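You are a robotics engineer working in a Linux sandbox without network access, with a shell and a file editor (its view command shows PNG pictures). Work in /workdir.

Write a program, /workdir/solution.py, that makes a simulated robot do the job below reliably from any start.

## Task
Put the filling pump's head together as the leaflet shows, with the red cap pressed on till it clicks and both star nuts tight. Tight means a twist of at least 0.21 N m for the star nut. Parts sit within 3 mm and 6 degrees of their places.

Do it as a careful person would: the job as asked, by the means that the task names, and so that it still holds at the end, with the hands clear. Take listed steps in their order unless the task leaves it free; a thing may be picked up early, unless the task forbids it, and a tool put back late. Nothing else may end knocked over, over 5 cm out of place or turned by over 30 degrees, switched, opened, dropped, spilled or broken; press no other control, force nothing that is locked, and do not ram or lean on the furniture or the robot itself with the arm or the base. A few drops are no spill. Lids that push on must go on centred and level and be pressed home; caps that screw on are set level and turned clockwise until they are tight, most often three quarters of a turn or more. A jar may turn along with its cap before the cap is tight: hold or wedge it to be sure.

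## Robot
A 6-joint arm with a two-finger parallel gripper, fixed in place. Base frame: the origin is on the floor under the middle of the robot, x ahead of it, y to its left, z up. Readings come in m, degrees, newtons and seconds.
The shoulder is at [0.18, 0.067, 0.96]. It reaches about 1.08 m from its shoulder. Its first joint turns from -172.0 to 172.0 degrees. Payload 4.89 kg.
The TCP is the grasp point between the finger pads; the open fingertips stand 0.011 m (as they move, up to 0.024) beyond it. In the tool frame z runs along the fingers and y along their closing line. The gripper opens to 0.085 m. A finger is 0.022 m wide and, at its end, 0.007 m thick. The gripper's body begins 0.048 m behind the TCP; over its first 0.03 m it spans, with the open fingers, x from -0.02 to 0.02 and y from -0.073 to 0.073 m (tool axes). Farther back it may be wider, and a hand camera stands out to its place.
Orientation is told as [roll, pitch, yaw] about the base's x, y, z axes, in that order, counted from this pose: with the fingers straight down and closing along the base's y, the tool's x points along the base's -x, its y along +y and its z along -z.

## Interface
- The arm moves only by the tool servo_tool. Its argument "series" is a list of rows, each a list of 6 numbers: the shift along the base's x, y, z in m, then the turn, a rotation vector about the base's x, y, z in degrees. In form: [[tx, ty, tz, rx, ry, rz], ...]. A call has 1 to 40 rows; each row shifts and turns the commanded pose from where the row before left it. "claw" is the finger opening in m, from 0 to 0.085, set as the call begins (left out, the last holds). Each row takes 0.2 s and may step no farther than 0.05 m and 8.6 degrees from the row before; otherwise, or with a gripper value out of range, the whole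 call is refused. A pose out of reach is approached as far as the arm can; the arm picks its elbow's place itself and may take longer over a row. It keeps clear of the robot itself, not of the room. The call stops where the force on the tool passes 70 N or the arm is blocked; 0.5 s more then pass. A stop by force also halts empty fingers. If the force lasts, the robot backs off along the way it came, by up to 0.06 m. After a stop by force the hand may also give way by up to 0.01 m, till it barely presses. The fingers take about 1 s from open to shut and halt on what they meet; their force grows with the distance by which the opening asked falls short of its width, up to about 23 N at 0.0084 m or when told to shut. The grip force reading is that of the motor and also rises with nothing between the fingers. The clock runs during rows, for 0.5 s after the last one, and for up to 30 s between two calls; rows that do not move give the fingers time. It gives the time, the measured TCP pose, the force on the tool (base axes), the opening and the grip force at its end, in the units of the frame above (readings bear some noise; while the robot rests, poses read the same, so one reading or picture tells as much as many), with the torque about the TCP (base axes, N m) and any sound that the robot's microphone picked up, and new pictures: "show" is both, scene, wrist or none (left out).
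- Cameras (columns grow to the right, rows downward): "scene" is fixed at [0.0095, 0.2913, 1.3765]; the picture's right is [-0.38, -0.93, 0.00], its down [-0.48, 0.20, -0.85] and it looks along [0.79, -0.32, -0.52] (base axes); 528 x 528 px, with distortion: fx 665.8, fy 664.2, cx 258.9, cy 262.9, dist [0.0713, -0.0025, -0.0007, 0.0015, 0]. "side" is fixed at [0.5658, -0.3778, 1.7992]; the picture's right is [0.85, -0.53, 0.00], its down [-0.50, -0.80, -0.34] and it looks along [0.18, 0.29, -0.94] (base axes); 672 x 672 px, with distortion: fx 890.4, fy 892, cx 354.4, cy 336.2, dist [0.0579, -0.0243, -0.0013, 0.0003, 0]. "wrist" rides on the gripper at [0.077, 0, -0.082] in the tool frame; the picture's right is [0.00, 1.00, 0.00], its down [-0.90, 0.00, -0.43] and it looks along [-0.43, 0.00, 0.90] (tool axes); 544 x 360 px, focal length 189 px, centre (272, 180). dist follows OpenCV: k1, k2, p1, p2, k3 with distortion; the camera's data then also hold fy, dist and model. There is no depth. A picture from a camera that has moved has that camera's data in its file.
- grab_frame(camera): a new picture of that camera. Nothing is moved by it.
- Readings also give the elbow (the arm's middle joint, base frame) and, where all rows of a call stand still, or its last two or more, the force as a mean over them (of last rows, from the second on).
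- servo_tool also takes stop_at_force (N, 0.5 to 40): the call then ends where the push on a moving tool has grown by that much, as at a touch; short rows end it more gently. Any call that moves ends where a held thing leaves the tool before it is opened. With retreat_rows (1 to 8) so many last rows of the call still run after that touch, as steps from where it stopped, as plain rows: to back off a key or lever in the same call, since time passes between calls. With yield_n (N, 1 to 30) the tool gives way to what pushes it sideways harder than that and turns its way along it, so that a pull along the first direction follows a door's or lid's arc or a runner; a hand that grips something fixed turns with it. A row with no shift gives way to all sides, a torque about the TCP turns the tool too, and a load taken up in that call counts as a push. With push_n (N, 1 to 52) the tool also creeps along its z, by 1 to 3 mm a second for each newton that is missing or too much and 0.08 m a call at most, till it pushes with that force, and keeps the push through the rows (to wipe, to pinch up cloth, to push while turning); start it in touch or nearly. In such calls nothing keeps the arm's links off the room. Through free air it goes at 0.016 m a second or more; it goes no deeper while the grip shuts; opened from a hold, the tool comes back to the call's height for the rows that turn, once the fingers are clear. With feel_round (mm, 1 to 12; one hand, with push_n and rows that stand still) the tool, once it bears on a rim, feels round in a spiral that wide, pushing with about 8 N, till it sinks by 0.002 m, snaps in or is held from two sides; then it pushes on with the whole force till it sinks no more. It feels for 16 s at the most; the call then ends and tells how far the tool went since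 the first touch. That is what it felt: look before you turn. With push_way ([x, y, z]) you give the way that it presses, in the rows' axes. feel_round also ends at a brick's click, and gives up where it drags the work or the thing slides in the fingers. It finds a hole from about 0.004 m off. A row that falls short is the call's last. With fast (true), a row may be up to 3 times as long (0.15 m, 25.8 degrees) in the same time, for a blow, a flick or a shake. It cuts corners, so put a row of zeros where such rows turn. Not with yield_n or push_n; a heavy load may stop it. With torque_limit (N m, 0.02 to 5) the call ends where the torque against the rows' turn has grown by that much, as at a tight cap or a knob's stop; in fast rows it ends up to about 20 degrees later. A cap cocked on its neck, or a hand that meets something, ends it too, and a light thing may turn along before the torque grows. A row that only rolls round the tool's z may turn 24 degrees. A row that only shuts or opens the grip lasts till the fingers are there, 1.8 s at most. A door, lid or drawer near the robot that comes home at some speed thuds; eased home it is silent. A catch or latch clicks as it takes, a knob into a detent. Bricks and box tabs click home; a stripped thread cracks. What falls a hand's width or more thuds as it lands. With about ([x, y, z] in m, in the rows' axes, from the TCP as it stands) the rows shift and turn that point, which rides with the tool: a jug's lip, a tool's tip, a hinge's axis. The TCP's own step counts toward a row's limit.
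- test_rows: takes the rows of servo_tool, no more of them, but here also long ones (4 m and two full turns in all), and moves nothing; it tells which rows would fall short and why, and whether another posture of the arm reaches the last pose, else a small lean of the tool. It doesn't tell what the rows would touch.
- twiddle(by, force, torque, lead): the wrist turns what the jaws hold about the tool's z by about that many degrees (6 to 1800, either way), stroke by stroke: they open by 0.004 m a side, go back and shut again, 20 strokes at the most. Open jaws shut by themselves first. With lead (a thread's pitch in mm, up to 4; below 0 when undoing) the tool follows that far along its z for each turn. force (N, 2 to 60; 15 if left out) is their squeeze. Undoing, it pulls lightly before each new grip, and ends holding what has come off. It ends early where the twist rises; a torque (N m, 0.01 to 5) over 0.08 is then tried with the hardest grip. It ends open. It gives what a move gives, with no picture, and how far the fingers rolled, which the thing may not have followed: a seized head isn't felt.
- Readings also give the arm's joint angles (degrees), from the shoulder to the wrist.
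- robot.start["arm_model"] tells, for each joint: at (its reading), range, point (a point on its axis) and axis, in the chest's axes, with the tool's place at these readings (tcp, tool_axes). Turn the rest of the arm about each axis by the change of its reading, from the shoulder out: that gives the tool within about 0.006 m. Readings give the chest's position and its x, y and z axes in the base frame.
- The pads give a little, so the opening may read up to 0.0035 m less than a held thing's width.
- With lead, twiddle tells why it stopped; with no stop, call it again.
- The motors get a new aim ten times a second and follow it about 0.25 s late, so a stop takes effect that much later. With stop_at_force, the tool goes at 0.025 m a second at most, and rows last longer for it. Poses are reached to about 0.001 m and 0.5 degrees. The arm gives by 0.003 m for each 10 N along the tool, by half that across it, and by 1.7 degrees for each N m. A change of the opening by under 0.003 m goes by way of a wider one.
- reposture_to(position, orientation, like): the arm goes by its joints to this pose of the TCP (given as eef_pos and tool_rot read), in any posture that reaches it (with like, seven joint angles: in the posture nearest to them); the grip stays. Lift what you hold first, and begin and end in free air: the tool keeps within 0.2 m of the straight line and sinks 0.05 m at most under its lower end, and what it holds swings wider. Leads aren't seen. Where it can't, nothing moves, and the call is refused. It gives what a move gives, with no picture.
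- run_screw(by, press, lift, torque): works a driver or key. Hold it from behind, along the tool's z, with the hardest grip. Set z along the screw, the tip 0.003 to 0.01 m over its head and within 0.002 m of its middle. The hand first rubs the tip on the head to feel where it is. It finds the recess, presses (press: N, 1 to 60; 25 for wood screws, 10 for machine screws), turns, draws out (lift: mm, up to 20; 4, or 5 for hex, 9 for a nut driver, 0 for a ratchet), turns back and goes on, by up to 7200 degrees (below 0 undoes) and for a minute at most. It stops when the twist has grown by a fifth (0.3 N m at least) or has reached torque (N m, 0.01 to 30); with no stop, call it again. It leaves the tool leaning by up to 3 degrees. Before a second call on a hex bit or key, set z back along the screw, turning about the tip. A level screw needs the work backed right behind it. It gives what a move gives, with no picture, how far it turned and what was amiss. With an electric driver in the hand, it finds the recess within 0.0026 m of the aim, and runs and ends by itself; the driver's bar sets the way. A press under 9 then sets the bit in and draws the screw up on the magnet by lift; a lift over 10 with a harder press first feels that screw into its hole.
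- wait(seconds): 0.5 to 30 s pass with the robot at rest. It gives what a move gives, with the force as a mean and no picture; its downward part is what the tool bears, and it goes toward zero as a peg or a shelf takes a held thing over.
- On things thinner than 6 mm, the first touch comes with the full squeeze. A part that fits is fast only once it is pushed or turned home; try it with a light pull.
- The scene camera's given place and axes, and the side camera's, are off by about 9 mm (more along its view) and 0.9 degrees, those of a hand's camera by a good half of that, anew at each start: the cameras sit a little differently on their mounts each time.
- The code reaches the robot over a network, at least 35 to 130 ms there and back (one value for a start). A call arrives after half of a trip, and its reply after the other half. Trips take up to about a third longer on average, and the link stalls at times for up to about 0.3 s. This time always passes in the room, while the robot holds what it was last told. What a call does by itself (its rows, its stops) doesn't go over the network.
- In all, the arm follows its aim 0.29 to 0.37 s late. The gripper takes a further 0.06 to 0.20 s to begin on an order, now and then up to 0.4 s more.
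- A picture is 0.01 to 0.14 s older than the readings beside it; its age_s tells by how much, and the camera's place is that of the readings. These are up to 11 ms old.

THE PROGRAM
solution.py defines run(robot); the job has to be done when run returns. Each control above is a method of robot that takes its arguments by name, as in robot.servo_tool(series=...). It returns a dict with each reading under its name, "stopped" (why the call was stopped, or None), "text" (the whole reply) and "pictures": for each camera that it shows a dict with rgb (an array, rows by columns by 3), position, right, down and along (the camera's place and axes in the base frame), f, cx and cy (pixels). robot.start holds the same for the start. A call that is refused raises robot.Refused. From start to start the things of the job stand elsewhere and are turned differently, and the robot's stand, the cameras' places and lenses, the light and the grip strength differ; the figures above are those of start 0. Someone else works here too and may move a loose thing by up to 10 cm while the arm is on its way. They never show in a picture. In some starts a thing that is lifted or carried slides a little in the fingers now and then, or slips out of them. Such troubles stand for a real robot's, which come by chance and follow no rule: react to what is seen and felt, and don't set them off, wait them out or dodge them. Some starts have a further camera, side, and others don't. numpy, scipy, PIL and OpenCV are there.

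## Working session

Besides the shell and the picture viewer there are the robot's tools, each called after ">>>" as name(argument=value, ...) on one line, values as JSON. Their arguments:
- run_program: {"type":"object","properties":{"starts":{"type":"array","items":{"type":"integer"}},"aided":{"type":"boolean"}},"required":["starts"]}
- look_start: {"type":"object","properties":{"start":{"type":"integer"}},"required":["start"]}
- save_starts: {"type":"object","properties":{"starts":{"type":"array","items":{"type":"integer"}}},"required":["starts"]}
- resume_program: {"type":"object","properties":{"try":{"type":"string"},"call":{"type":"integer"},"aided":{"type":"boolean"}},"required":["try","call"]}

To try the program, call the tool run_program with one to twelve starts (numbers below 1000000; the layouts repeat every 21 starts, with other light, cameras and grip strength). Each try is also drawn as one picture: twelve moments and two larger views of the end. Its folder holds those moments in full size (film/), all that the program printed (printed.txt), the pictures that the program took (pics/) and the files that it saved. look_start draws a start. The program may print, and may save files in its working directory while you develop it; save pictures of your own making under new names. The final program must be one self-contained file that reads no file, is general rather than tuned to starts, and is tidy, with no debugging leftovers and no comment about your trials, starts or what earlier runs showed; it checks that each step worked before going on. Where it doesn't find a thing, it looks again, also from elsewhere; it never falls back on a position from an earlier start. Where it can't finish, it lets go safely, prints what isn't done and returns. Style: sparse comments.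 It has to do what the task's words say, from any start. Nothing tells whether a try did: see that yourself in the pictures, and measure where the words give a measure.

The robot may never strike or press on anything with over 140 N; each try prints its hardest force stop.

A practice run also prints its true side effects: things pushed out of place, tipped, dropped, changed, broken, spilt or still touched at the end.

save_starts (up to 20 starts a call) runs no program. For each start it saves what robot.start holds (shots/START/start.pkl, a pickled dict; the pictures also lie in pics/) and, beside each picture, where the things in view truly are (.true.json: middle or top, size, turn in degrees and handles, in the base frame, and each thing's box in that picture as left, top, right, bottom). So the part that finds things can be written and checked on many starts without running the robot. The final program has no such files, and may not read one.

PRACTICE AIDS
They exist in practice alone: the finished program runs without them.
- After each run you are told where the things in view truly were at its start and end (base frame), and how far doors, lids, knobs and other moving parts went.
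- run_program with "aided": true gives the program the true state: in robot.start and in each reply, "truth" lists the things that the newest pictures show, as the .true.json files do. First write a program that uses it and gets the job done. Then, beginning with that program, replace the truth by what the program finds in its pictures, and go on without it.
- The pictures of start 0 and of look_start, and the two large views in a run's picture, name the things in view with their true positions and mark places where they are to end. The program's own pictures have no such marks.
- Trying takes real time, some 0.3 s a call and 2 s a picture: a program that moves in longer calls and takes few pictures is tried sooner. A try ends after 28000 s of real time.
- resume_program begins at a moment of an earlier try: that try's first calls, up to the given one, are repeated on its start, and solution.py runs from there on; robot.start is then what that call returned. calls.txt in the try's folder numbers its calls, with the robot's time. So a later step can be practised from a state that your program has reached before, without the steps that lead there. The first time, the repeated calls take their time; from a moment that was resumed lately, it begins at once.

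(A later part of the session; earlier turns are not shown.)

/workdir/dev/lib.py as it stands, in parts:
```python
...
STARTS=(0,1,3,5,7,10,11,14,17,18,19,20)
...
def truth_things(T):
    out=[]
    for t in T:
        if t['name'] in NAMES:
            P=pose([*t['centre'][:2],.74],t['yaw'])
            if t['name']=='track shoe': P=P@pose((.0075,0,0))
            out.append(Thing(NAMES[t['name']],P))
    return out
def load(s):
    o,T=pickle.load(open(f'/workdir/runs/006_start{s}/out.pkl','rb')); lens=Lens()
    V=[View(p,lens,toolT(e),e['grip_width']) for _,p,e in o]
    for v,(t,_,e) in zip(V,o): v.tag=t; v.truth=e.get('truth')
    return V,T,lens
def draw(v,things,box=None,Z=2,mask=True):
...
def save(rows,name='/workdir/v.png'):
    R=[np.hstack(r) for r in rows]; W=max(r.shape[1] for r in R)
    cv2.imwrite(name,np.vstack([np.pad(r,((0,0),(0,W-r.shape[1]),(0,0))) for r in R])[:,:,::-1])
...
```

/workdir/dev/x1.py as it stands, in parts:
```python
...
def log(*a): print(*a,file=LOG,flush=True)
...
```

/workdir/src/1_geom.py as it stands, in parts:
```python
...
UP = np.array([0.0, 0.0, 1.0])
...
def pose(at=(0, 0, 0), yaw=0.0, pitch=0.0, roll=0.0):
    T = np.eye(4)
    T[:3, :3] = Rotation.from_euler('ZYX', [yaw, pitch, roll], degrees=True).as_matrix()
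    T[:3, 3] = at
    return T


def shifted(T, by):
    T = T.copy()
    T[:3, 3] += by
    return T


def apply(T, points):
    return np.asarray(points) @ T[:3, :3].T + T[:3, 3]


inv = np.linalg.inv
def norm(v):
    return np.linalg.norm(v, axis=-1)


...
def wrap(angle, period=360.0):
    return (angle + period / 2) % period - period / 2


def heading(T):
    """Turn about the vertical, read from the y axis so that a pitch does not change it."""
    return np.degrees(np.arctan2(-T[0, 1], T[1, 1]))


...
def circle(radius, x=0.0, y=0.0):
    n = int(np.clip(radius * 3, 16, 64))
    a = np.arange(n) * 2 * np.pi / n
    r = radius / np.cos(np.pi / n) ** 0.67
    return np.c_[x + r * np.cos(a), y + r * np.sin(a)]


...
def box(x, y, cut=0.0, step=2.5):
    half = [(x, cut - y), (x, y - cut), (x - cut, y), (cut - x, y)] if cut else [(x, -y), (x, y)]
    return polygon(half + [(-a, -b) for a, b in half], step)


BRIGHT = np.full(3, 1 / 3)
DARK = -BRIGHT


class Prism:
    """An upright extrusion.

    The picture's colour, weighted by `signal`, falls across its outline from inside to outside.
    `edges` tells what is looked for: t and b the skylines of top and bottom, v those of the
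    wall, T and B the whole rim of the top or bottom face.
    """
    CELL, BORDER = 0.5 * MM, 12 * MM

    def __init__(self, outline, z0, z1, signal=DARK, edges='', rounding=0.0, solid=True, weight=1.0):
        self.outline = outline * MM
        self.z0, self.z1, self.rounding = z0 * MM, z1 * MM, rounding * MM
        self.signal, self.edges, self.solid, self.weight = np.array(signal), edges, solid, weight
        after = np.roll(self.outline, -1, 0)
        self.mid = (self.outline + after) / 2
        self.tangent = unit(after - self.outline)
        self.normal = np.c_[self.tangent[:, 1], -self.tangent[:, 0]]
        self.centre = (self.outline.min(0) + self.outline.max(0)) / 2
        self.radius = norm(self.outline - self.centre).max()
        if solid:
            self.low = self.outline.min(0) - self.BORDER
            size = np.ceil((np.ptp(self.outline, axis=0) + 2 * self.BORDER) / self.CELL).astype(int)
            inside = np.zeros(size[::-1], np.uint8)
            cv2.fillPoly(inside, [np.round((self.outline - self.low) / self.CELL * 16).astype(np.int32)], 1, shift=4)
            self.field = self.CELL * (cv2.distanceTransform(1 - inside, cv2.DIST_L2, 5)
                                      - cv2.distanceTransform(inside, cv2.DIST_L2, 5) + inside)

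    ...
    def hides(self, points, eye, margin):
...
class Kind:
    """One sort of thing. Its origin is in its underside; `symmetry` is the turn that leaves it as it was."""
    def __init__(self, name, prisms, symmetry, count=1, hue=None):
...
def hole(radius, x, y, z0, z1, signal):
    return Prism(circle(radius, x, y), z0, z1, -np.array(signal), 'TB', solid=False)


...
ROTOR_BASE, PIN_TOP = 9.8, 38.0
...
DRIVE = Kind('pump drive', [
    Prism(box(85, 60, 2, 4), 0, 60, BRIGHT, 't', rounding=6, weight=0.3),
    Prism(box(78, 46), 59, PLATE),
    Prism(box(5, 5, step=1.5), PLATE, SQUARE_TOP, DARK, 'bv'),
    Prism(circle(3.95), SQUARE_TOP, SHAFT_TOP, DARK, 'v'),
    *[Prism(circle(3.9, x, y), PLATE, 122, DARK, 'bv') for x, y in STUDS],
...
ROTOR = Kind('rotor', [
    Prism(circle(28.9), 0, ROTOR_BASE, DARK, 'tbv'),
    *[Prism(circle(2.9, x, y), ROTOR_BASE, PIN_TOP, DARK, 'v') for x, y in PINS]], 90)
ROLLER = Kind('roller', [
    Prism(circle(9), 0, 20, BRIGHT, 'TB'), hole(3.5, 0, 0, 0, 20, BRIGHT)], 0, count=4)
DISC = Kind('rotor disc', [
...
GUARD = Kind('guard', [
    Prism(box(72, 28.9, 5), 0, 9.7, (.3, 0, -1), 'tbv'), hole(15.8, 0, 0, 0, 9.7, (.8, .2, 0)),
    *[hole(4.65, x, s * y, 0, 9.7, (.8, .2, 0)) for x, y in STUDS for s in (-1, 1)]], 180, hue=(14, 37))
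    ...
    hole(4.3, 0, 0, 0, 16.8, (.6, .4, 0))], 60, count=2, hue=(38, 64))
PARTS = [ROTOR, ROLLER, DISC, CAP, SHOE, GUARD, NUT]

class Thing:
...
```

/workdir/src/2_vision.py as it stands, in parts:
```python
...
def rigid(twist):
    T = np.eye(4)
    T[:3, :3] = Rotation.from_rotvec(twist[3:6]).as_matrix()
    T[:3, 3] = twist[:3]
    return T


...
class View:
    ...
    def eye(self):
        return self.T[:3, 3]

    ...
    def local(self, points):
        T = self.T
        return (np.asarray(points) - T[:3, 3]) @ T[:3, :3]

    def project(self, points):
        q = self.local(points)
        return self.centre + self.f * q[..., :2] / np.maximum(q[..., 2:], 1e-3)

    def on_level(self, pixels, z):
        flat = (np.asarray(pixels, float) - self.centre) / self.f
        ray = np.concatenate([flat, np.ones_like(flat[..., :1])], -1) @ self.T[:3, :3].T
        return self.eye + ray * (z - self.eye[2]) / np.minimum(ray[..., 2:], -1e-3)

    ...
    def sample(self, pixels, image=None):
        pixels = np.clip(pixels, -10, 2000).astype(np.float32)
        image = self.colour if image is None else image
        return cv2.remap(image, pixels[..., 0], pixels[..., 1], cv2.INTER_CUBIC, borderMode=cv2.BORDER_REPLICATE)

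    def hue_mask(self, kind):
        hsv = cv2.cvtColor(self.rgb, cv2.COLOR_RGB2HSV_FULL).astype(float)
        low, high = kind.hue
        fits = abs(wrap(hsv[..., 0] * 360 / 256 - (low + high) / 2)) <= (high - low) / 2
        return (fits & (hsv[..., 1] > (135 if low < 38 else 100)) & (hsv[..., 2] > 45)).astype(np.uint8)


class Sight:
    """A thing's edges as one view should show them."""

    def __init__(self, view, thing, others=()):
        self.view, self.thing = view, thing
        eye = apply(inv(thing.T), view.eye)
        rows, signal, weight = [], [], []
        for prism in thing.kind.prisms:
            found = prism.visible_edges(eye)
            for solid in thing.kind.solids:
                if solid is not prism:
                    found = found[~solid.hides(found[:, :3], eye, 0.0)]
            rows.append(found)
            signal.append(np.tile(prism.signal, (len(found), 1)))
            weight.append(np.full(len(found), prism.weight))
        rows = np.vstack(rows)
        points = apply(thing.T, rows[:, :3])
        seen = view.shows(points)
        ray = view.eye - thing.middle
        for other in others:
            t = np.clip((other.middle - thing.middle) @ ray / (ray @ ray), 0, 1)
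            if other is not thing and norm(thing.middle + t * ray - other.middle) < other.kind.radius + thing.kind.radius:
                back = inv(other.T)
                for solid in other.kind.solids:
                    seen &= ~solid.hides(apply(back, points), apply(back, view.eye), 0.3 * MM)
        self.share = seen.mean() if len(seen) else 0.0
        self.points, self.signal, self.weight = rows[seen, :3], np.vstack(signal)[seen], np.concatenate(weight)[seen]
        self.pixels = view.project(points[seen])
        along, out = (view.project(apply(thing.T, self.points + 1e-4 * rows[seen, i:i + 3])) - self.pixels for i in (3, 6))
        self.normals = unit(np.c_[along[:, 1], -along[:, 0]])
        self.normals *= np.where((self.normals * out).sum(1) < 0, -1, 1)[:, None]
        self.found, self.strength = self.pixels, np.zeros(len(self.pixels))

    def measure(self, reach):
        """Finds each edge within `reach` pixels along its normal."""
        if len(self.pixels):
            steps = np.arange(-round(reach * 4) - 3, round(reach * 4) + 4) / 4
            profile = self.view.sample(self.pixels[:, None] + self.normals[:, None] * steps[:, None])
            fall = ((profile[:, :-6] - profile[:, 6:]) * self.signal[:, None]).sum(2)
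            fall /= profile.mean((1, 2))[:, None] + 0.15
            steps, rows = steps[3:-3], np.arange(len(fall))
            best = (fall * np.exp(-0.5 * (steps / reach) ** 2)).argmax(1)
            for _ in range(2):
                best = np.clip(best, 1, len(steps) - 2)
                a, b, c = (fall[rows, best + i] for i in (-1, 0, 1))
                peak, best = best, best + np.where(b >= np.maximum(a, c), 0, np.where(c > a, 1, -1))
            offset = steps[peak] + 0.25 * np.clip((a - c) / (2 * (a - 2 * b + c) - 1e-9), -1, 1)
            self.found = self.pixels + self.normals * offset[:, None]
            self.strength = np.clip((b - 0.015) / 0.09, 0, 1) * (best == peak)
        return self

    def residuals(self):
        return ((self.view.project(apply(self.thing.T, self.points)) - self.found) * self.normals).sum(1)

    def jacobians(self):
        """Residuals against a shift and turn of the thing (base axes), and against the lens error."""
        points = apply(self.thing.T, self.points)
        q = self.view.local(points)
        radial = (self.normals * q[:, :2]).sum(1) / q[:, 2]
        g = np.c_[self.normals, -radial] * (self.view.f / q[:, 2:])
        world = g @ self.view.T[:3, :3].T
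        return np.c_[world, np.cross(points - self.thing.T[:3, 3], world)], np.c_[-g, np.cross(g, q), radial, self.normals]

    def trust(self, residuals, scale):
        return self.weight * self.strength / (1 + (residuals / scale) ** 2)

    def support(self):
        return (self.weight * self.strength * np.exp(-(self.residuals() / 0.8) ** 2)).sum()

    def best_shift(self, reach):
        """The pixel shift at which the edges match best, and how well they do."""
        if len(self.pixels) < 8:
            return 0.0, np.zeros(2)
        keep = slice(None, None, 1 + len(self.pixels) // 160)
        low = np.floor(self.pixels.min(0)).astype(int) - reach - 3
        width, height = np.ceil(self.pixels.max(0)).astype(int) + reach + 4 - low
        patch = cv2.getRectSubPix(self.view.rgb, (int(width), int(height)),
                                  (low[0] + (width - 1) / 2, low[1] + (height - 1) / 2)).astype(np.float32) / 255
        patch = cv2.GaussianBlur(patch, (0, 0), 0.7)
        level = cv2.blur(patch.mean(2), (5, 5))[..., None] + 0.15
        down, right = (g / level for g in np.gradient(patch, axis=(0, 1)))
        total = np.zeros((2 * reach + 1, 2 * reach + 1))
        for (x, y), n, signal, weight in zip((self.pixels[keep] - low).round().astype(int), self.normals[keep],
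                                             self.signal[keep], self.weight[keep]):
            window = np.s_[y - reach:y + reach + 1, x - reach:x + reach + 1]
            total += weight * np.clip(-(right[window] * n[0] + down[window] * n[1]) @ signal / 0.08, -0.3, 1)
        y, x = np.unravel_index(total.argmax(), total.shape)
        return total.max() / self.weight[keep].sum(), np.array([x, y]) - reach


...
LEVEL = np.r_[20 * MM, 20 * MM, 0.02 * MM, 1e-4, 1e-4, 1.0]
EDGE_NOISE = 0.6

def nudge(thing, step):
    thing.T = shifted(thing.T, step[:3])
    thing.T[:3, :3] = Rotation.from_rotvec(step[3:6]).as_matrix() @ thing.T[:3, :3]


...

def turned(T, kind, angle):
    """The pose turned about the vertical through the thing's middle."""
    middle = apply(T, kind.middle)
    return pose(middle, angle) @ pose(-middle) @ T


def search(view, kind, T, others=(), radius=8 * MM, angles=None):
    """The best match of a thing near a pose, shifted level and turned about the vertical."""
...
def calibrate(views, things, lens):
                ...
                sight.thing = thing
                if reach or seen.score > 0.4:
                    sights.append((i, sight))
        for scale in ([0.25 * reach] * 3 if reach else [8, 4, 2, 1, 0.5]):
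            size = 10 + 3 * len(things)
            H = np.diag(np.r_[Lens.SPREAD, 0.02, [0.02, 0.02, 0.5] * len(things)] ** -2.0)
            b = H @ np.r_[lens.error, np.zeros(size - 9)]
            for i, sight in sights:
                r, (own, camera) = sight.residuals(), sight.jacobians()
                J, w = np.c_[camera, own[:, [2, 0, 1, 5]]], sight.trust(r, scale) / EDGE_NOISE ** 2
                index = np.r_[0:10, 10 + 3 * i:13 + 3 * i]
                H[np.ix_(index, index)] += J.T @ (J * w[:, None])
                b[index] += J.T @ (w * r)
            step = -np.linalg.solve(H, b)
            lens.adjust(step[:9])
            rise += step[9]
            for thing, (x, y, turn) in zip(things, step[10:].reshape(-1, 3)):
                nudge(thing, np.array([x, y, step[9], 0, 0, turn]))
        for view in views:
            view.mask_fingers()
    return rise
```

View /workdir/v.png

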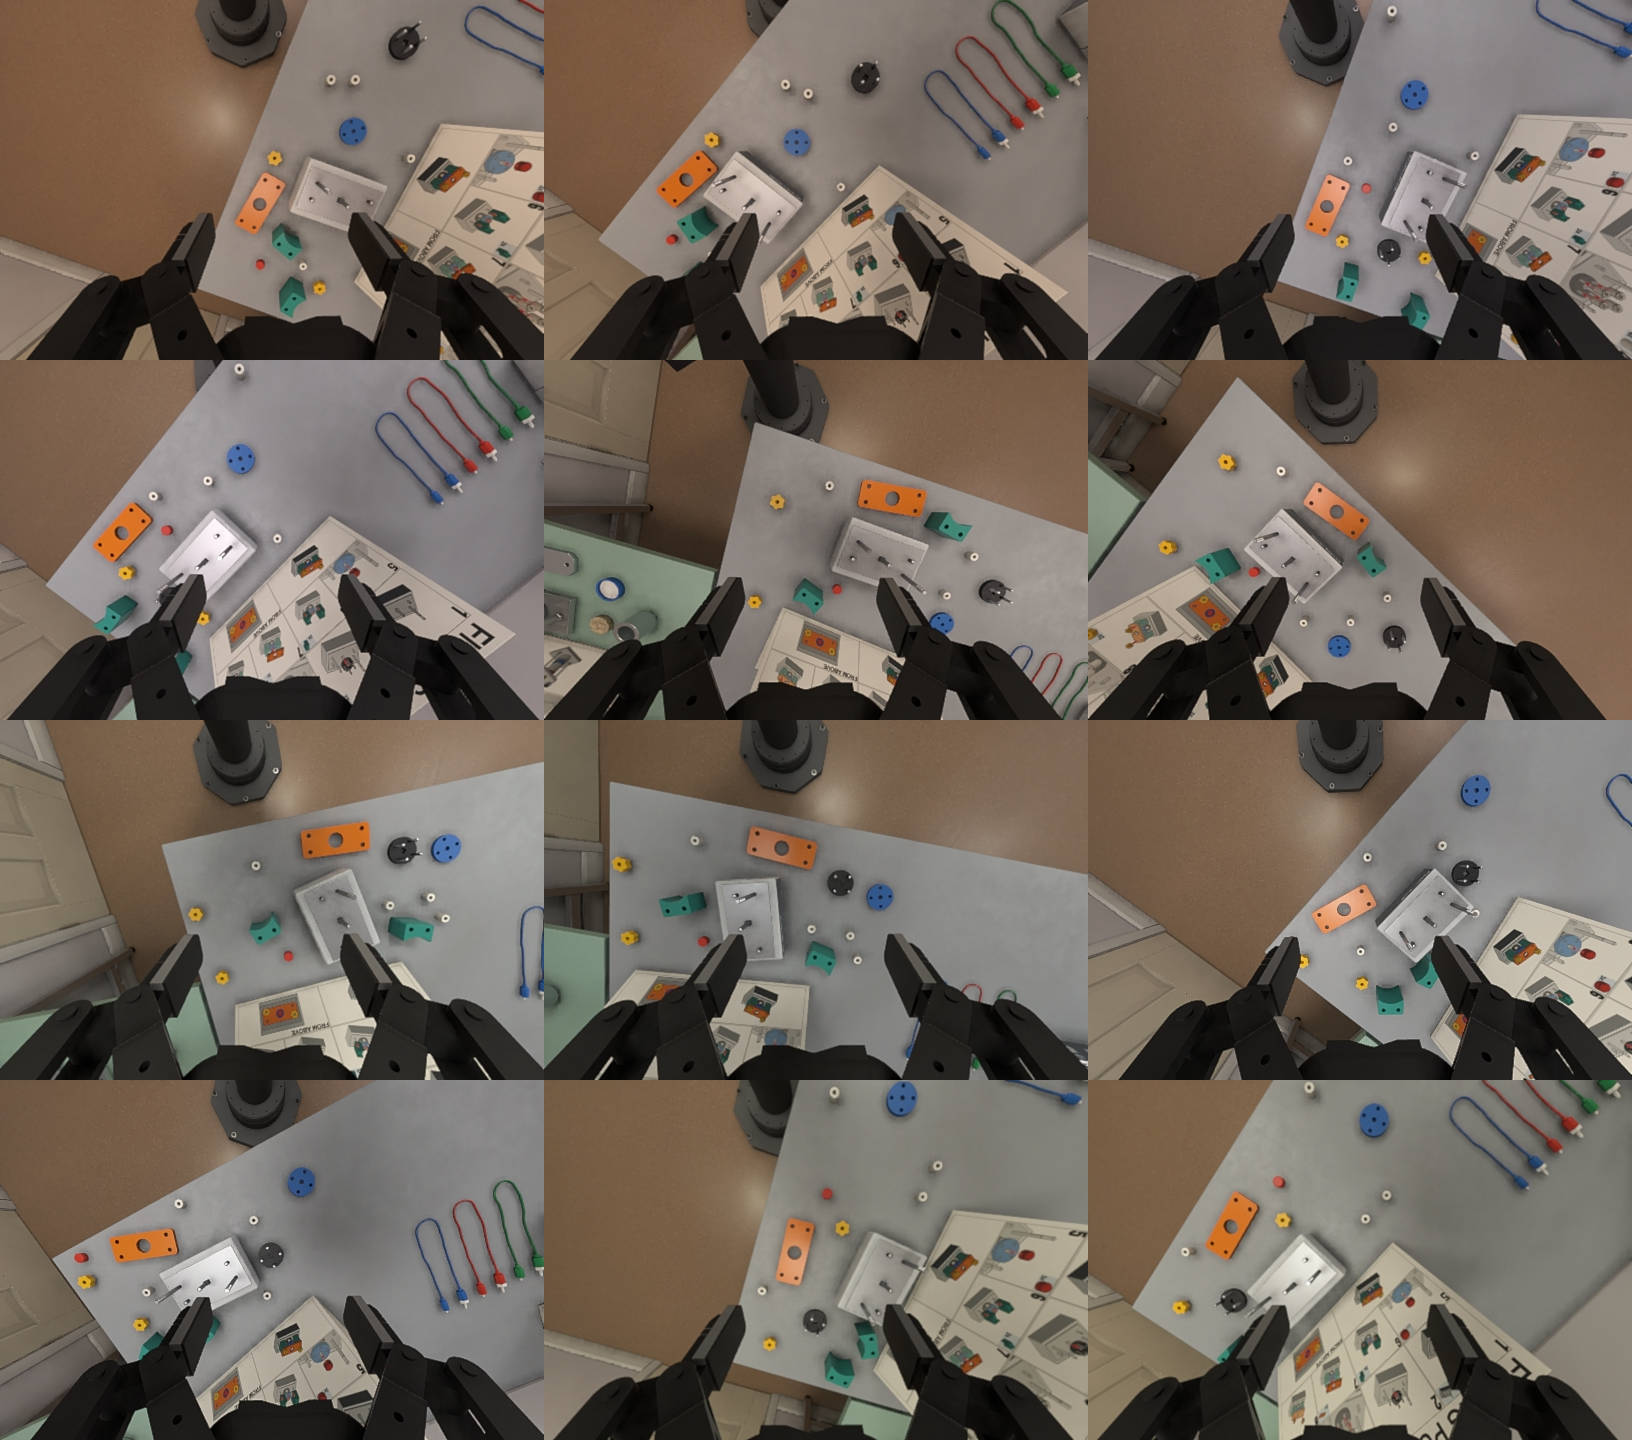

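```bash
cd /workdir && python - <<'E'
p='src/1_geom.py'; s=open(p).read()
s=s.replace('''BRIGHT = np.full(3, 1 / 3)
DARK = -BRIGHT
''','''BRIGHT = np.full(3, 1 / 3)
DARK = -BRIGHT
CREAM = np.array([2.0, 0.3, -2.0])
''')
s=s.replace('''    The picture's colour, weighted by `signal`, falls across its outline from inside to outside.
''','''    The picture's colour, weighted by `signal`, falls across its outline from inside to outside;
    without a signal, any change of brightness counts.
''')
s=s.replace("def __init__(self, outline, z0, z1, signal=DARK, edges=''","def __init__(self, outline, z0, z1, signal=None, edges=''")
s=s.replace("self.signal, self.edges, self.solid, self.weight = np.array(signal), edges, solid, weight","self.signal, self.either = (BRIGHT, True) if signal is None else (np.array(signal), False)\n        self.edges, self.solid, self.weight = edges, solid, weight")
s=s.replace("ROTOR_BASE, PIN_TOP, DARK, 'v') for","ROTOR_BASE, PIN_TOP, None, 'tv', rounding=1, weight=0.7) for")
s=s.replace("    Prism(circle(9), 0, 20, BRIGHT, 'TB'), hole(3.5, 0, 0, 0, 20, BRIGHT)], 0, count=4)","    Prism(circle(8.95), 0, 20, None, 'TB', weight=0.7), Prism(circle(8.95), 0, 20, None, 'tbv', solid=False, weight=0.3),\n    hole(3.5, 0, 0, 0, 20, BRIGHT)], 0, count=4)")
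s=s.replace("PARTS = [ROTOR,","LEAFLET = Kind('leaflet', [Prism(box(210, 153, step=14), -80, 0, CREAM, 'T')], 360)\nLEAFLET_STANCE = pose((0, 0, 0.1325), roll=60)\nPARTS = [ROTOR,")
open(p,'w').write(s)
p='src/2_vision.py'; s=open(p).read()
s=s.replace("rows, signal, weight = [], [], []","rows, traits = [], []")
s=s.replace("""            signal.append(np.tile(prism.signal, (len(found), 1)))
            weight.append(np.full(len(found), prism.weight))
""","""            traits.append(np.tile([*prism.signal, prism.weight, prism.either], (len(found), 1)))
""")
s=s.replace("        self.points, self.signal, self.weight = rows[seen, :3], np.vstack(signal)[seen], np.concatenate(weight)[seen]\n","        self.points, traits = rows[seen, :3], np.vstack(traits)[seen]\n        self.signal, self.weight, self.either = traits[:, :3], traits[:, 3], traits[:, 4] > 0\n")
s=s.replace("            fall /= profile.mean((1, 2))[:, None] + 0.15\n","            fall = np.where(self.either[:, None], abs(fall), fall) / (profile.mean((1, 2))[:, None] + 0.15)\n")
s=s.replace("""        for (x, y), n, signal, weight in zip((self.pixels[keep] - low).round().astype(int), self.normals[keep],
                                             self.signal[keep], self.weight[keep]):
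            window = np.s_[y - reach:y + reach + 1, x - reach:x + reach + 1]
            total += weight * np.clip(-(right[window] * n[0] + down[window] * n[1]) @ signal / 0.08, -0.3, 1)
""","""        for i in keep:
            x, y = (self.pixels[i] - low).round().astype(int)
            window = np.s_[y - reach:y + reach + 1, x - reach:x + reach + 1]
            fall = -(right[window] * self.normals[i, 0] + down[window] * self.normals[i, 1]) @ self.signal[i]
            total += self.weight[i] * np.clip((abs(fall) if self.either[i] else fall) / 0.08, -0.3, 1)
""")
s=s.replace("keep = slice(None, None, 1 + len(self.pixels) // 160)","keep = np.arange(0, len(self.pixels), 1 + len(self.pixels) // 160)")
a=s.index("    def hue_mask"); b=s.index("class Sight")
s=s[:a]+'''    def mask(self, kind):
        """The pixels that have the look of this kind of part."""
        hue, saturation, value = cv2.split(cv2.cvtColor(self.rgb, cv2.COLOR_RGB2HSV_FULL).astype(np.float32))
        if kind.hue:
            low, high = kind.hue
            fits = abs(wrap(hue * 360 / 256 - (low + high) / 2)) <= (high - low) / 2
            fits &= (saturation > (125 if low < 38 else 100)) & (value > 45)
        else:
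            around = cv2.medianBlur(value.astype(np.uint8), 81 if kind is ROTOR else 31)
            fits = (value < 0.6 * around if kind is ROTOR else value > 1.09 * around + 2) & (saturation < 90)
        return cv2.morphologyEx((fits & (self.blocked == 0)).astype(np.uint8), cv2.MORPH_CLOSE, np.ones((3, 3)))

    def spots(self, kind):
        """The pixels of each patch that has the look of this kind of part, largest first."""
        count, labels, stats, _ = cv2.connectedComponentsWithStats(self.mask(kind))
        spots = []
        for i in 1 + np.argsort(-stats[1:, 4]):
            x, y, width, height, area = stats[i]
            if area >= 10:
                spots.append(np.argwhere(labels[y:y + height, x:x + width] == i)[:, ::-1] + (x, y))
        return spots


'''+s[b:]
# group fit
a=s.index("def nudge"); b=s.index("def turned")
s=s[:a]+'''def nudge(thing, step, pivot=None):
    pivot = thing.T[:3, 3] if pivot is None else pivot
    thing.T = pose(pivot) @ rigid(step) @ pose(-pivot) @ thing.T


def rate(views, thing, others=()):
    """The share of the thing's edges that the views bear out."""
    sights = [s.measure(1.5) for s in (Sight(v, thing, others) for v in views) if s.share > 0.25]
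    return sum(s.support() for s in sights) / max(sum(s.weight.sum() for s in sights), 10)


def fit(views, thing, others=(), spread=LEVEL, axes=np.eye(3), reaches=(3, 2, 1.5), riders=()):
    """Moves the thing, and its riders with it, onto their edges.

    `spread` is how far its middle may shift along and turn about `axes`.
    """
    frame = np.kron(np.eye(2), axes)
    prior = frame @ np.diag(np.asarray(spread) ** -2.0) @ frame.T
    moved, group = np.zeros(6), [thing, *riders]
    for reach in reaches:
        sights = [Sight(v, t, others).measure(reach) for v in views for t in group]
        for _ in range(4):
            H, b, pivot = prior.copy(), prior @ moved, thing.middle
            for s in sights:
                r, J = s.residuals(), s.jacobians(pivot)[0]
                w = s.trust(r, 0.25 * reach) / EDGE_NOISE ** 2
                H += J.T @ (J * w[:, None])
                b += J.T @ (w * r)
            step = -np.linalg.solve(H, b)
            for t in group:
                nudge(t, step, pivot)
            moved += step
    thing.score = rate(views, thing, others)
    return thing


'''+s[b:]
s=s.replace("def jacobians(self):","def jacobians(self, pivot):").replace("np.cross(points - self.thing.T[:3, 3], world)","np.cross(points - pivot, world)")
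s=s.replace("sight.residuals(), sight.jacobians()\n","sight.residuals(), sight.jacobians(sight.thing.middle)\n").replace("nudge(thing, np.array([x, y, step[9], 0, 0, turn]))","nudge(thing, np.array([x, y, step[9], 0, 0, turn]), thing.middle)")
s=s.replace("def nudge(thing, step, pivot=None):\n    pivot = thing.T[:3, 3] if pivot is None else pivot\n","def nudge(thing, step, pivot):\n")
s+='''

# ---------------------------------------------------------------- finding things

def scan(views, kind, stance, cell, count):
    """Likely places of a large thing, by the contrast across its first outline."""
    prism = kind.prisms[0]
    every = slice(None, None, len(prism.mid) // 44)
    rim = np.c_[prism.mid[every], np.full(len(prism.mid[every]), prism.z1)]
    out = np.c_[prism.normal[every], np.zeros(len(rim))] * 1.7 * cell
    pairs = np.stack([apply(stance, rim - out), apply(stance, rim + out)], 1)
    levels = np.round(pairs[..., 2].mean(1), 2)
    pad, n = int(np.ceil((norm(pairs[..., :2]).max()) / cell)) + 1, int(0.9 / cell)
    origin = np.mean([v.eye[:2] for v in views], axis=0) - cell * n / 2
    grid = origin + cell * np.stack(np.meshgrid(*[np.arange(-pad, n + pad)] * 2), -1)
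    yaws = np.arange(0, kind.symmetry, np.degrees(1.5 * cell / prism.radius))
    total = np.zeros((len(yaws), n, n), np.float32)
    for view in views:
        image = cv2.GaussianBlur(view.colour @ prism.signal / (view.colour.mean(2) + 0.15), (0, 0), 1.0)
        image = np.where(view.blocked, np.nan, image).astype(np.float32)
        for level in np.unique(levels):
            z = pairs[levels == level, :, 2].mean()
            flat = view.sample(view.project(np.dstack([grid, np.full(grid.shape[:2], z)])), image) / 0.08
            for sums, yaw in zip(total, yaws):
                for ends in pad + np.round(apply(pose(yaw=yaw), pairs[levels == level])[..., :2] / cell).astype(int):
                    inside, outside = (flat[y:y + n, x:x + n] for x, y in ends)
                    sums += np.nan_to_num(np.clip(inside - outside, -0.3, 1), copy=False)
    best, which, places = total.max(0), total.argmax(0), []
    for _ in range(count):
        y, x = np.unravel_index(best.argmax(), best.shape)
        places.append(pose([*(origin + cell * np.array([x, y])), 0], yaws[which[y, x]]) @ stance)
        cv2.circle(best, (int(x), int(y)), int(0.02 / cell), -1, -1)
    return places


def find_large(views, kind, stance, cell, count, others=()):
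    found = []
    for T in scan(views, kind, stance, cell, count):
        view = max(views, key=lambda v: Sight(v, Thing(kind, T), others).share)
        found.append(fit(views, search(view, kind, T, others, 4 * cell, (-3, 0, 3)), others, reaches=(5, 3, 2, 1.5)))
    return max(found, key=lambda thing: thing.score)


def hidden(view, point, things):
    return any(solid.hides(apply(inv(t.T), point[None]), apply(inv(t.T), view.eye), 0.0)[0]
               for t in things for solid in t.kind.solids)


def find_parts(views, kind, level, known, stances=(np.eye(4),)):
    """Parts of this kind that rest on the level and are not known yet, best first."""
    found = []
    for view in views:
        for spot in view.spots(kind):
            for stance in stances:
                middle = apply(stance, kind.middle)
                at = view.on_level((spot.min(0) + spot.max(0)) / 2, level + middle[2])
                size = np.ptp(spot, axis=0).max() * view.local(at)[2] / view.f / (2 * kind.radius)
                if not 0.35 < size < 1.9 or norm(at - view.eye) > 0.62 or hidden(view, at, known):
                    continue
                if any(norm(t.middle - at) < kind.radius for t in found + list(known) if t.kind is kind):
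                    continue
                thing = search(view, kind, shifted(stance, at - middle), known, 0.004 + 0.2 * kind.radius)
                if thing.score > 0.35 and fit(views, thing, known).score > 0.35:
                    found.append(thing)
    return sorted(found, key=lambda thing: -thing.score)


def find_guard(views, level):
    """The guard, on a bench whose height is only guessed: its size in the picture tells how far off it is."""
    found = []
    for view in views:
        for spot in view.spots(GUARD)[:4]:
            corners = view.on_level(cv2.convexHull(spot)[:, 0], level)[:, :2].astype(np.float32)
            middle, sides, angle = cv2.minAreaRect(corners)
            if 1.9 < max(sides) / (min(sides) + 1e-9) < 2.9 and 0.08 < max(sides) < 0.26:
                top = view.eye + (np.r_[middle, level] - view.eye) * 0.146 / max(sides)
                T = pose(top - GUARD.height * UP, angle + 90 * (sides[1] > sides[0]))
                guard = fit([view], Thing(GUARD, T), spread=[0.02, 0.02, 0.02, 1e-4, 1e-4, 1])
                nearby = search(max(views, key=lambda v: (v is not view) * Sight(v, guard).share), GUARD, guard.T,
                                radius=0.015, angles=[0])
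                guard.score = (guard.score + nearby.score) / 2
                found.append(guard)
    return max(found, key=lambda thing: thing.score, default=None)
'''
s=s.replace("""        return cv2.remap(image, pixels[..., 0], pixels[..., 1], cv2.INTER_CUBIC,""","""        return cv2.remap(image, pixels[..., 0], pixels[..., 1], cv2.INTER_CUBIC,""")
open(p,'w').write(s)
E
cat > dev/d1.py <<'E'
from lib import *
ims=[]
for s in STARTS:
    V,T,lens=load(s); th=truth_things(T); t0=time.time()
    hi=[v for v in V if v.tag=='high']
    g=find_guard(hi,.70); lv=g.T[2,3]; t1=time.time()
    d=find_large(hi,DRIVE,pose((0,0,lv)),.002,6); t2=time.time()
    lf=find_large(hi,LEAFLET,shifted(LEAFLET_STANCE,(0,0,lv)),.006,3); t3=time.time()
    D=[t for t in th if t.kind is DRIVE][0]; L=[t for t in T if 'leaflet' in t['name']] or [t for v in V for t in v.truth or [] if 'leaflet' in t['name']]
    o=''
    if L: o=(apply(inv(pose(L[0]['centre'],L[0]['yaw'])),apply(lf.T,[0,-.153,0]))*1000,round(wrap(heading(lf.T)-L[0]['yaw']),1))
    print(s,'level %.1f (%.2f)'%((lv-.74)*1000,g.score),'drive',(d.T-D.T)[:2,3]*1000,'%.1f (%.2f)'%(wrap(heading(d.T)-heading(D.T),180),d.score),'leaf',o,'%.2f'%lf.score,np.diff([t0,t1,t2,t3]))
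    known=[d,lf]; out=''
    for k in PARTS[::-1]:
        F=find_parts(hi,k,lv,known); out+=' '+k.name.split()[-1]+':'
        for f in F:
            e=min(norm(t.middle-f.middle) for t in th if t.kind is k); out+='%.2f%s '%(f.score,'' if e<.015 else '!')
        out+='_'*max(0,k.count-len(F)); known+=F[:k.count]
    print('   ',out,'%.1fs'%(time.time()-t3)); ims.append(draw(hi[1],known,Z=1))
save([ims[0:3],ims[3:6],ims[6:9],ims[9:12]])
E
cd dev && python d1.py
```

```text
0 level -3.0 (0.74) drive [-0.17  5.32] 0.2 (0.70) leaf (array([  -5.34,  -90.73, -136.02]), np.float64(-0.2)) 0.72 [0.05 6.36 1.68]
     nut:0.73 0.70  guard:0.73  shoe:0.66 0.57  cap:0.77  disc:0.86  roller:0.84 0.84 0.82 0.79 0.39!  rotor:0.70  3.1s
1 level 3.8 (0.82) drive [ 2.85 -3.27] 0.2 (0.75) leaf (array([   2.65,  -90.12, -129.24]), np.float64(0.6)) 0.61 [0.05 5.9  1.67]
     nut:0.84 0.70  guard:0.83  shoe:0.73 0.67  cap:0.79  disc:0.71  roller:0.86 0.74 0.72 0.57 0.39! 0.38!  rotor:0.67  2.1s
3 level -7.5 (0.77) drive [ 0.42 -2.29] -0.5 (0.78) leaf (array([  -0.65,  -92.52, -140.52]), np.float64(-0.4)) 0.66 [0.06 6.19 1.64]
     nut:0.74 0.69  guard:0.74  shoe:0.53 _ cap:0.88  disc:0.91  roller:0.90 0.88 0.88 0.86 0.40!  rotor:0.77  2.7s
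5 level -3.4 (0.77) drive [-2.68 -2.66] 0.2 (0.80) leaf (array([   1.05,  -92.94, -136.42]), np.float64(-0.1)) 0.63 [0.09 5.85 1.25]
     nut:0.77 0.75  guard:0.77  shoe:0.76 0.72  cap:0.92  disc:0.85  roller:0.93 0.86 0.83 0.81 0.38! 0.36!  rotor:0.82  1.7s
7 level 4.3 (0.77) drive [ 3.91 -2.59] 0.7 (0.83) leaf (array([   1.  ,  -89.13, -128.7 ]), np.float64(0.7)) 0.87 [0.04 4.68 1.39]
     nut:0.73 0.71  guard:0.78  shoe:0.88 0.69  cap:0.97  disc:0.74  roller:0.89 0.76 0.72 0.69 0.43! 0.40!  rotor:0.67  2.2s
10 level -6.1 (0.75) drive [-4.26  4.95] 1.4 (0.60) leaf (array([  -9.02,  -94.24, -139.12]), np.float64(-0.2)) 0.58 [0.05 5.93 1.54]
     nut:0.76 0.48  guard:0.63  shoe:0.69 0.45  cap:0.92  disc:0.51  roller:0.90 0.57 0.53 0.51 0.41!  rotor:0.59  2.8s
11 level -8.6 (0.81) drive [-1.16  2.28] -0.3 (0.69) leaf (array([ -66.24, -492.8 , -141.64]), np.float64(-175.0)) 0.45 [0.05 5.56 1.56]
     nut:0.79 0.62  guard:0.71 0.39!  shoe:0.89 0.42  cap:0.69 0.51! 0.44! 0.43!  disc:0.65  roller:0.62 0.59 0.57 0.55 0.41! 0.36!  rotor:0.59 0.35! 0.35!  3.0s
14 level -5.8 (0.74) drive [ 1.57 -4.52] -0.6 (0.86) leaf (array([ -21.27, -508.99, -138.84]), np.float64(-173.2)) 0.44 [0.07 5.8  1.51]
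     nut:0.80 0.77  guard:0.73  shoe:0.84 0.64  cap:0.89  disc:0.92  roller:0.92 0.86 0.81 0.81 0.40!  rotor:0.76 0.38!  3.1s
17 level -1.4 (0.80) drive [0.35 0.57] -0.4 (0.75) leaf (array([-211.27, -474.29, -134.35]), np.float64(175.3)) 0.50 [0.07 5.69 1.27]
     nut:0.85 0.75 0.45!  guard:0.76  shoe:0.61 0.58  cap:0.92  disc:0.77  roller:0.81 0.79 0.77 0.73 0.56! 0.37!  rotor:0.74 0.37!  2.6s
18 level -3.7 (0.76) drive [-0.9   4.06] 0.4 (0.86) leaf (array([ -96.31, -496.8 , -136.65]), np.float64(163.1)) 0.48 [0.02 5.64 1.65]
     nut:0.79 0.74  guard:0.72  shoe:0.85 0.59  cap:0.68 0.56!  disc:0.83  roller:0.90 0.86 0.84 0.81 0.51! 0.43! 0.43! 0.43! 0.41! 0.37!  rotor:0.71 0.35!  3.9s
19 level -4.9 (0.78) drive [ 4.43 -3.69] 0.6 (0.66) leaf (array([   1.64,  -88.67, -137.94]), np.float64(0.5)) 0.55 [0.05 6.4  1.61]
     nut:0.79 0.57  guard:0.71  shoe:0.84 0.55  cap:0.73  disc:0.61  roller:0.77 0.65 0.64 0.64  rotor:0.74  2.0s
20 level 5.7 (0.76) drive [ 3.29 -3.05] 0.1 (0.83) leaf (array([ -51.47, -481.86, -127.34]), np.float64(170.7)) 0.28 [0.07 5.98 1.6 ]
     nut:0.74 0.74  guard:0.67 0.44!  shoe:0.64 0.61  cap:0.79 0.54! 0.42! 0.41!  disc:0.66  roller:0.64 0.61 0.57 0.53 0.40! 0.37!  rotor:0.71 0.35!  3.7s
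```

```bash
cd /workdir && python - <<'E'
p='src/1_geom.py'; s=open(p).read()
s=s.replace("CREAM = np.array([2.0, 0.3, -2.0])","CREAM = np.array([0.7, 0.55, -0.35])")
open(p,'w').write(s)
p='src/2_vision.py'; s=open(p).read()
s=s.replace("image = cv2.GaussianBlur(view.colour @ prism.signal / (view.colour.mean(2) + 0.15), (0, 0), 1.0)","image = cv2.GaussianBlur(np.log(view.colour + 0.15) @ prism.signal, (0, 0), 1.0)")
s=s.replace("np.where(view.blocked, np.nan, image).astype(np.float32)","np.where(view.blocked, np.nan, image).astype(np.float32)")
s=s.replace("sums += np.nan_to_num(np.clip(inside - outside, -0.3, 1), copy=False)","sums += np.clip(cv2.patchNaNs(inside - outside), -0.3, 1)")
open(p,'w').write(s)
E
cd dev; sed -i 's/lv)),.002,6)/lv)),.0025,8)/; s/lv)),.006,3)/lv)),.006,5)/; s/for k in PARTS\[::-1\]/for k in []/' d1.py; python d1.py | grep level
```

```text
0 level -3.0 (0.74) drive [-0.16  5.32] 0.2 (0.70) leaf (array([  -5.24,  -90.68, -136.02]), np.float64(-0.1)) 0.73 [0.07 2.73 0.93]
1 level 3.8 (0.82) drive [ 2.85 -3.27] 0.2 (0.75) leaf (array([   2.69,  -90.02, -129.24]), np.float64(0.6)) 0.61 [0.06 2.73 0.97]
3 level -7.5 (0.77) drive [ 0.41 -2.3 ] -0.5 (0.78) leaf (array([  -0.58,  -92.42, -140.52]), np.float64(-0.4)) 0.69 [0.06 2.65 1.  ]
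5 level -3.4 (0.77) drive [-2.69 -2.65] 0.1 (0.80) leaf (array([   0.65,  -91.52, -136.42]), np.float64(-0.1)) 0.63 [0.1  2.69 0.92]
7 level 4.3 (0.77) drive [ 3.91 -2.59] 0.7 (0.83) leaf (array([  30.15, -490.47, -128.7 ]), np.float64(-5.5)) 0.40 [0.05 2.65 0.99]
10 level -6.1 (0.75) drive [-4.26  4.96] 1.4 (0.60) leaf (array([  -8.9 ,  -94.06, -139.12]), np.float64(-0.2)) 0.60 [0.06 2.69 0.97]
11 level -8.6 (0.81) drive [-1.16  2.28] -0.2 (0.69) leaf (array([  71.69, -477.4 , -141.64]), np.float64(5.0)) 0.52 [0.06 2.66 1.02]
14 level -5.8 (0.74) drive [ 1.57 -4.52] -0.6 (0.86) leaf (array([ -13.82, -506.05, -138.84]), np.float64(6.9)) 0.43 [0.07 2.69 1.01]
17 level -1.4 (0.80) drive [0.36 0.58] -0.4 (0.74) leaf (array([-314.53, -464.58, -134.35]), np.float64(-4.6)) 0.31 [0.08 2.6  0.93]
18 level -3.7 (0.76) drive [-0.9   4.06] 0.4 (0.86) leaf (array([ -61.65, -504.92, -136.65]), np.float64(-16.8)) 0.36 [0.03 2.59 0.9 ]
19 level -4.9 (0.78) drive [ 4.43 -3.7 ] 0.6 (0.66) leaf (array([   1.71,  -88.54, -137.94]), np.float64(0.5)) 0.54 [0.05 2.62 0.91]
20 level 5.7 (0.76) drive [ 3.29 -3.05] 0.1 (0.83) leaf (array([ -11.65, -487.78, -127.34]), np.float64(-8.9)) 0.49 [0.07 2.52 0.98]
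```

```bash
cd /workdir && python - <<'E'
p='src/1_geom.py'; s=open(p).read()
s=s.replace("CREAM = np.array([0.7, 0.55, -0.35])","WARM = np.array([2.0, 0.3, -2.0])").replace("-80, 0, CREAM, 'T')","-80, 0, WARM, 'T')")
open(p,'w').write(s)
p='src/2_vision.py'; s=open(p).read()
s=s.replace("""        image = cv2.GaussianBlur(np.log(view.colour + 0.15) @ prism.signal, (0, 0), 1.0)
        image = np.where(view.blocked, np.nan, image).astype(np.float32)
""","""        images = [np.where(view.blocked, np.nan, cv2.GaussianBlur(np.log(view.colour + 0.15) @ signal, (0, 0), 1.0))
                  for signal in signals]
""")
s=s.replace("""            flat = view.sample(view.project(np.dstack([grid, np.full(grid.shape[:2], z)])), image) / 0.08
""","""            pixels = view.project(np.dstack([grid, np.full(grid.shape[:2], z)]))
            flat = np.array([view.sample(pixels, image.astype(np.float32)) for image in images]) / 0.08
""")
s=s.replace("(flat[y:y + n, x:x + n] for x, y in ends)","(flat[:, y:y + n, x:x + n] for x, y in ends)").replace("cv2.patchNaNs(inside - outside)","cv2.patchNaNs((inside - outside).min(0))")
s=s.replace("def scan(views, kind, stance, cell, count):\n    \"\"\"Likely places of a large thing, by the contrast across its first outline.\"\"\"","def scan(views, kind, stance, signals, cell, count=6):\n    \"\"\"Likely places of a large thing: where every signal falls across its first outline.\"\"\"")
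s=s.replace("def find_large(views, kind, stance, cell, count, others=()):","def find_large(views, kind, stance, signals, cell, others=()):").replace("scan(views, kind, stance, cell, count):\n        view","scan(views, kind, stance, signals, cell):\n        view")
open(p,'w').write(s)
E
cd dev; sed -i 's/lv)),.0025,8)/lv)),[BRIGHT],.0025)/; s/lv)),.006,5)/lv)),[WARM,np.array([1.5,.5,-.5])],.006)/' d1.py; python d1.py | grep level
```

```text
0 level -3.0 (0.74) drive [-0.16  5.32] 0.2 (0.70) leaf (array([  -5.34,  -90.73, -136.02]), np.float64(-0.2)) 0.72 [0.06 2.37 1.29]
1 level 3.8 (0.82) drive [ 2.85 -3.27] 0.2 (0.75) leaf (array([   2.64,  -90.11, -129.24]), np.float64(0.6)) 0.61 [0.06 2.3  1.22]
3 level -7.5 (0.77) drive [ 0.41 -2.3 ] -0.5 (0.78) leaf (array([  -0.67,  -92.51, -140.52]), np.float64(-0.4)) 0.67 [0.06 2.33 1.33]
5 level -3.4 (0.77) drive [-2.69 -2.65] 0.1 (0.80) leaf (array([   1.04,  -92.87, -136.42]), np.float64(-0.1)) 0.64 [0.1  2.34 1.3 ]
7 level 4.3 (0.77) drive [ 3.91 -2.59] 0.7 (0.83) leaf (array([   1.03,  -89.1 , -128.7 ]), np.float64(0.7)) 0.87 [0.06 2.35 1.29]
10 level -6.1 (0.75) drive [-4.26  4.96] 1.4 (0.60) leaf (array([  -9.  ,  -94.26, -139.12]), np.float64(-0.2)) 0.58 [0.05 2.28 1.32]
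11 level -8.6 (0.81) drive [-1.16  2.28] -0.2 (0.69) leaf (array([  -4.1 ,  -95.99, -141.64]), np.float64(-0.2)) 0.62 [0.06 2.18 1.25]
14 level -5.8 (0.74) drive [ 1.57 -4.52] -0.6 (0.86) leaf (array([   4.78,  -85.69, -138.84]), np.float64(-0.6)) 0.74 [0.07 2.16 1.23]
17 level -1.4 (0.80) drive [0.36 0.58] -0.4 (0.74) leaf (array([  -1.82,  -87.49, -134.35]), np.float64(0.1)) 0.71 [0.07 2.14 1.21]
18 level -3.7 (0.76) drive [-0.9   4.06] 0.4 (0.86) leaf (array([  -1.15,  -88.99, -136.65]), np.float64(0.8)) 0.93 [0.03 2.24 1.19]
19 level -4.9 (0.78) drive [ 4.43 -3.7 ] 0.6 (0.66) leaf (array([   1.64,  -88.67, -137.94]), np.float64(0.5)) 0.55 [0.05 2.24 1.29]
20 level 5.7 (0.76) drive [ 3.29 -3.05] 0.1 (0.83) leaf (array([   1.53,  -92.12, -127.34]), np.float64(-0.2)) 0.89 [0.07 2.25 1.22]
```

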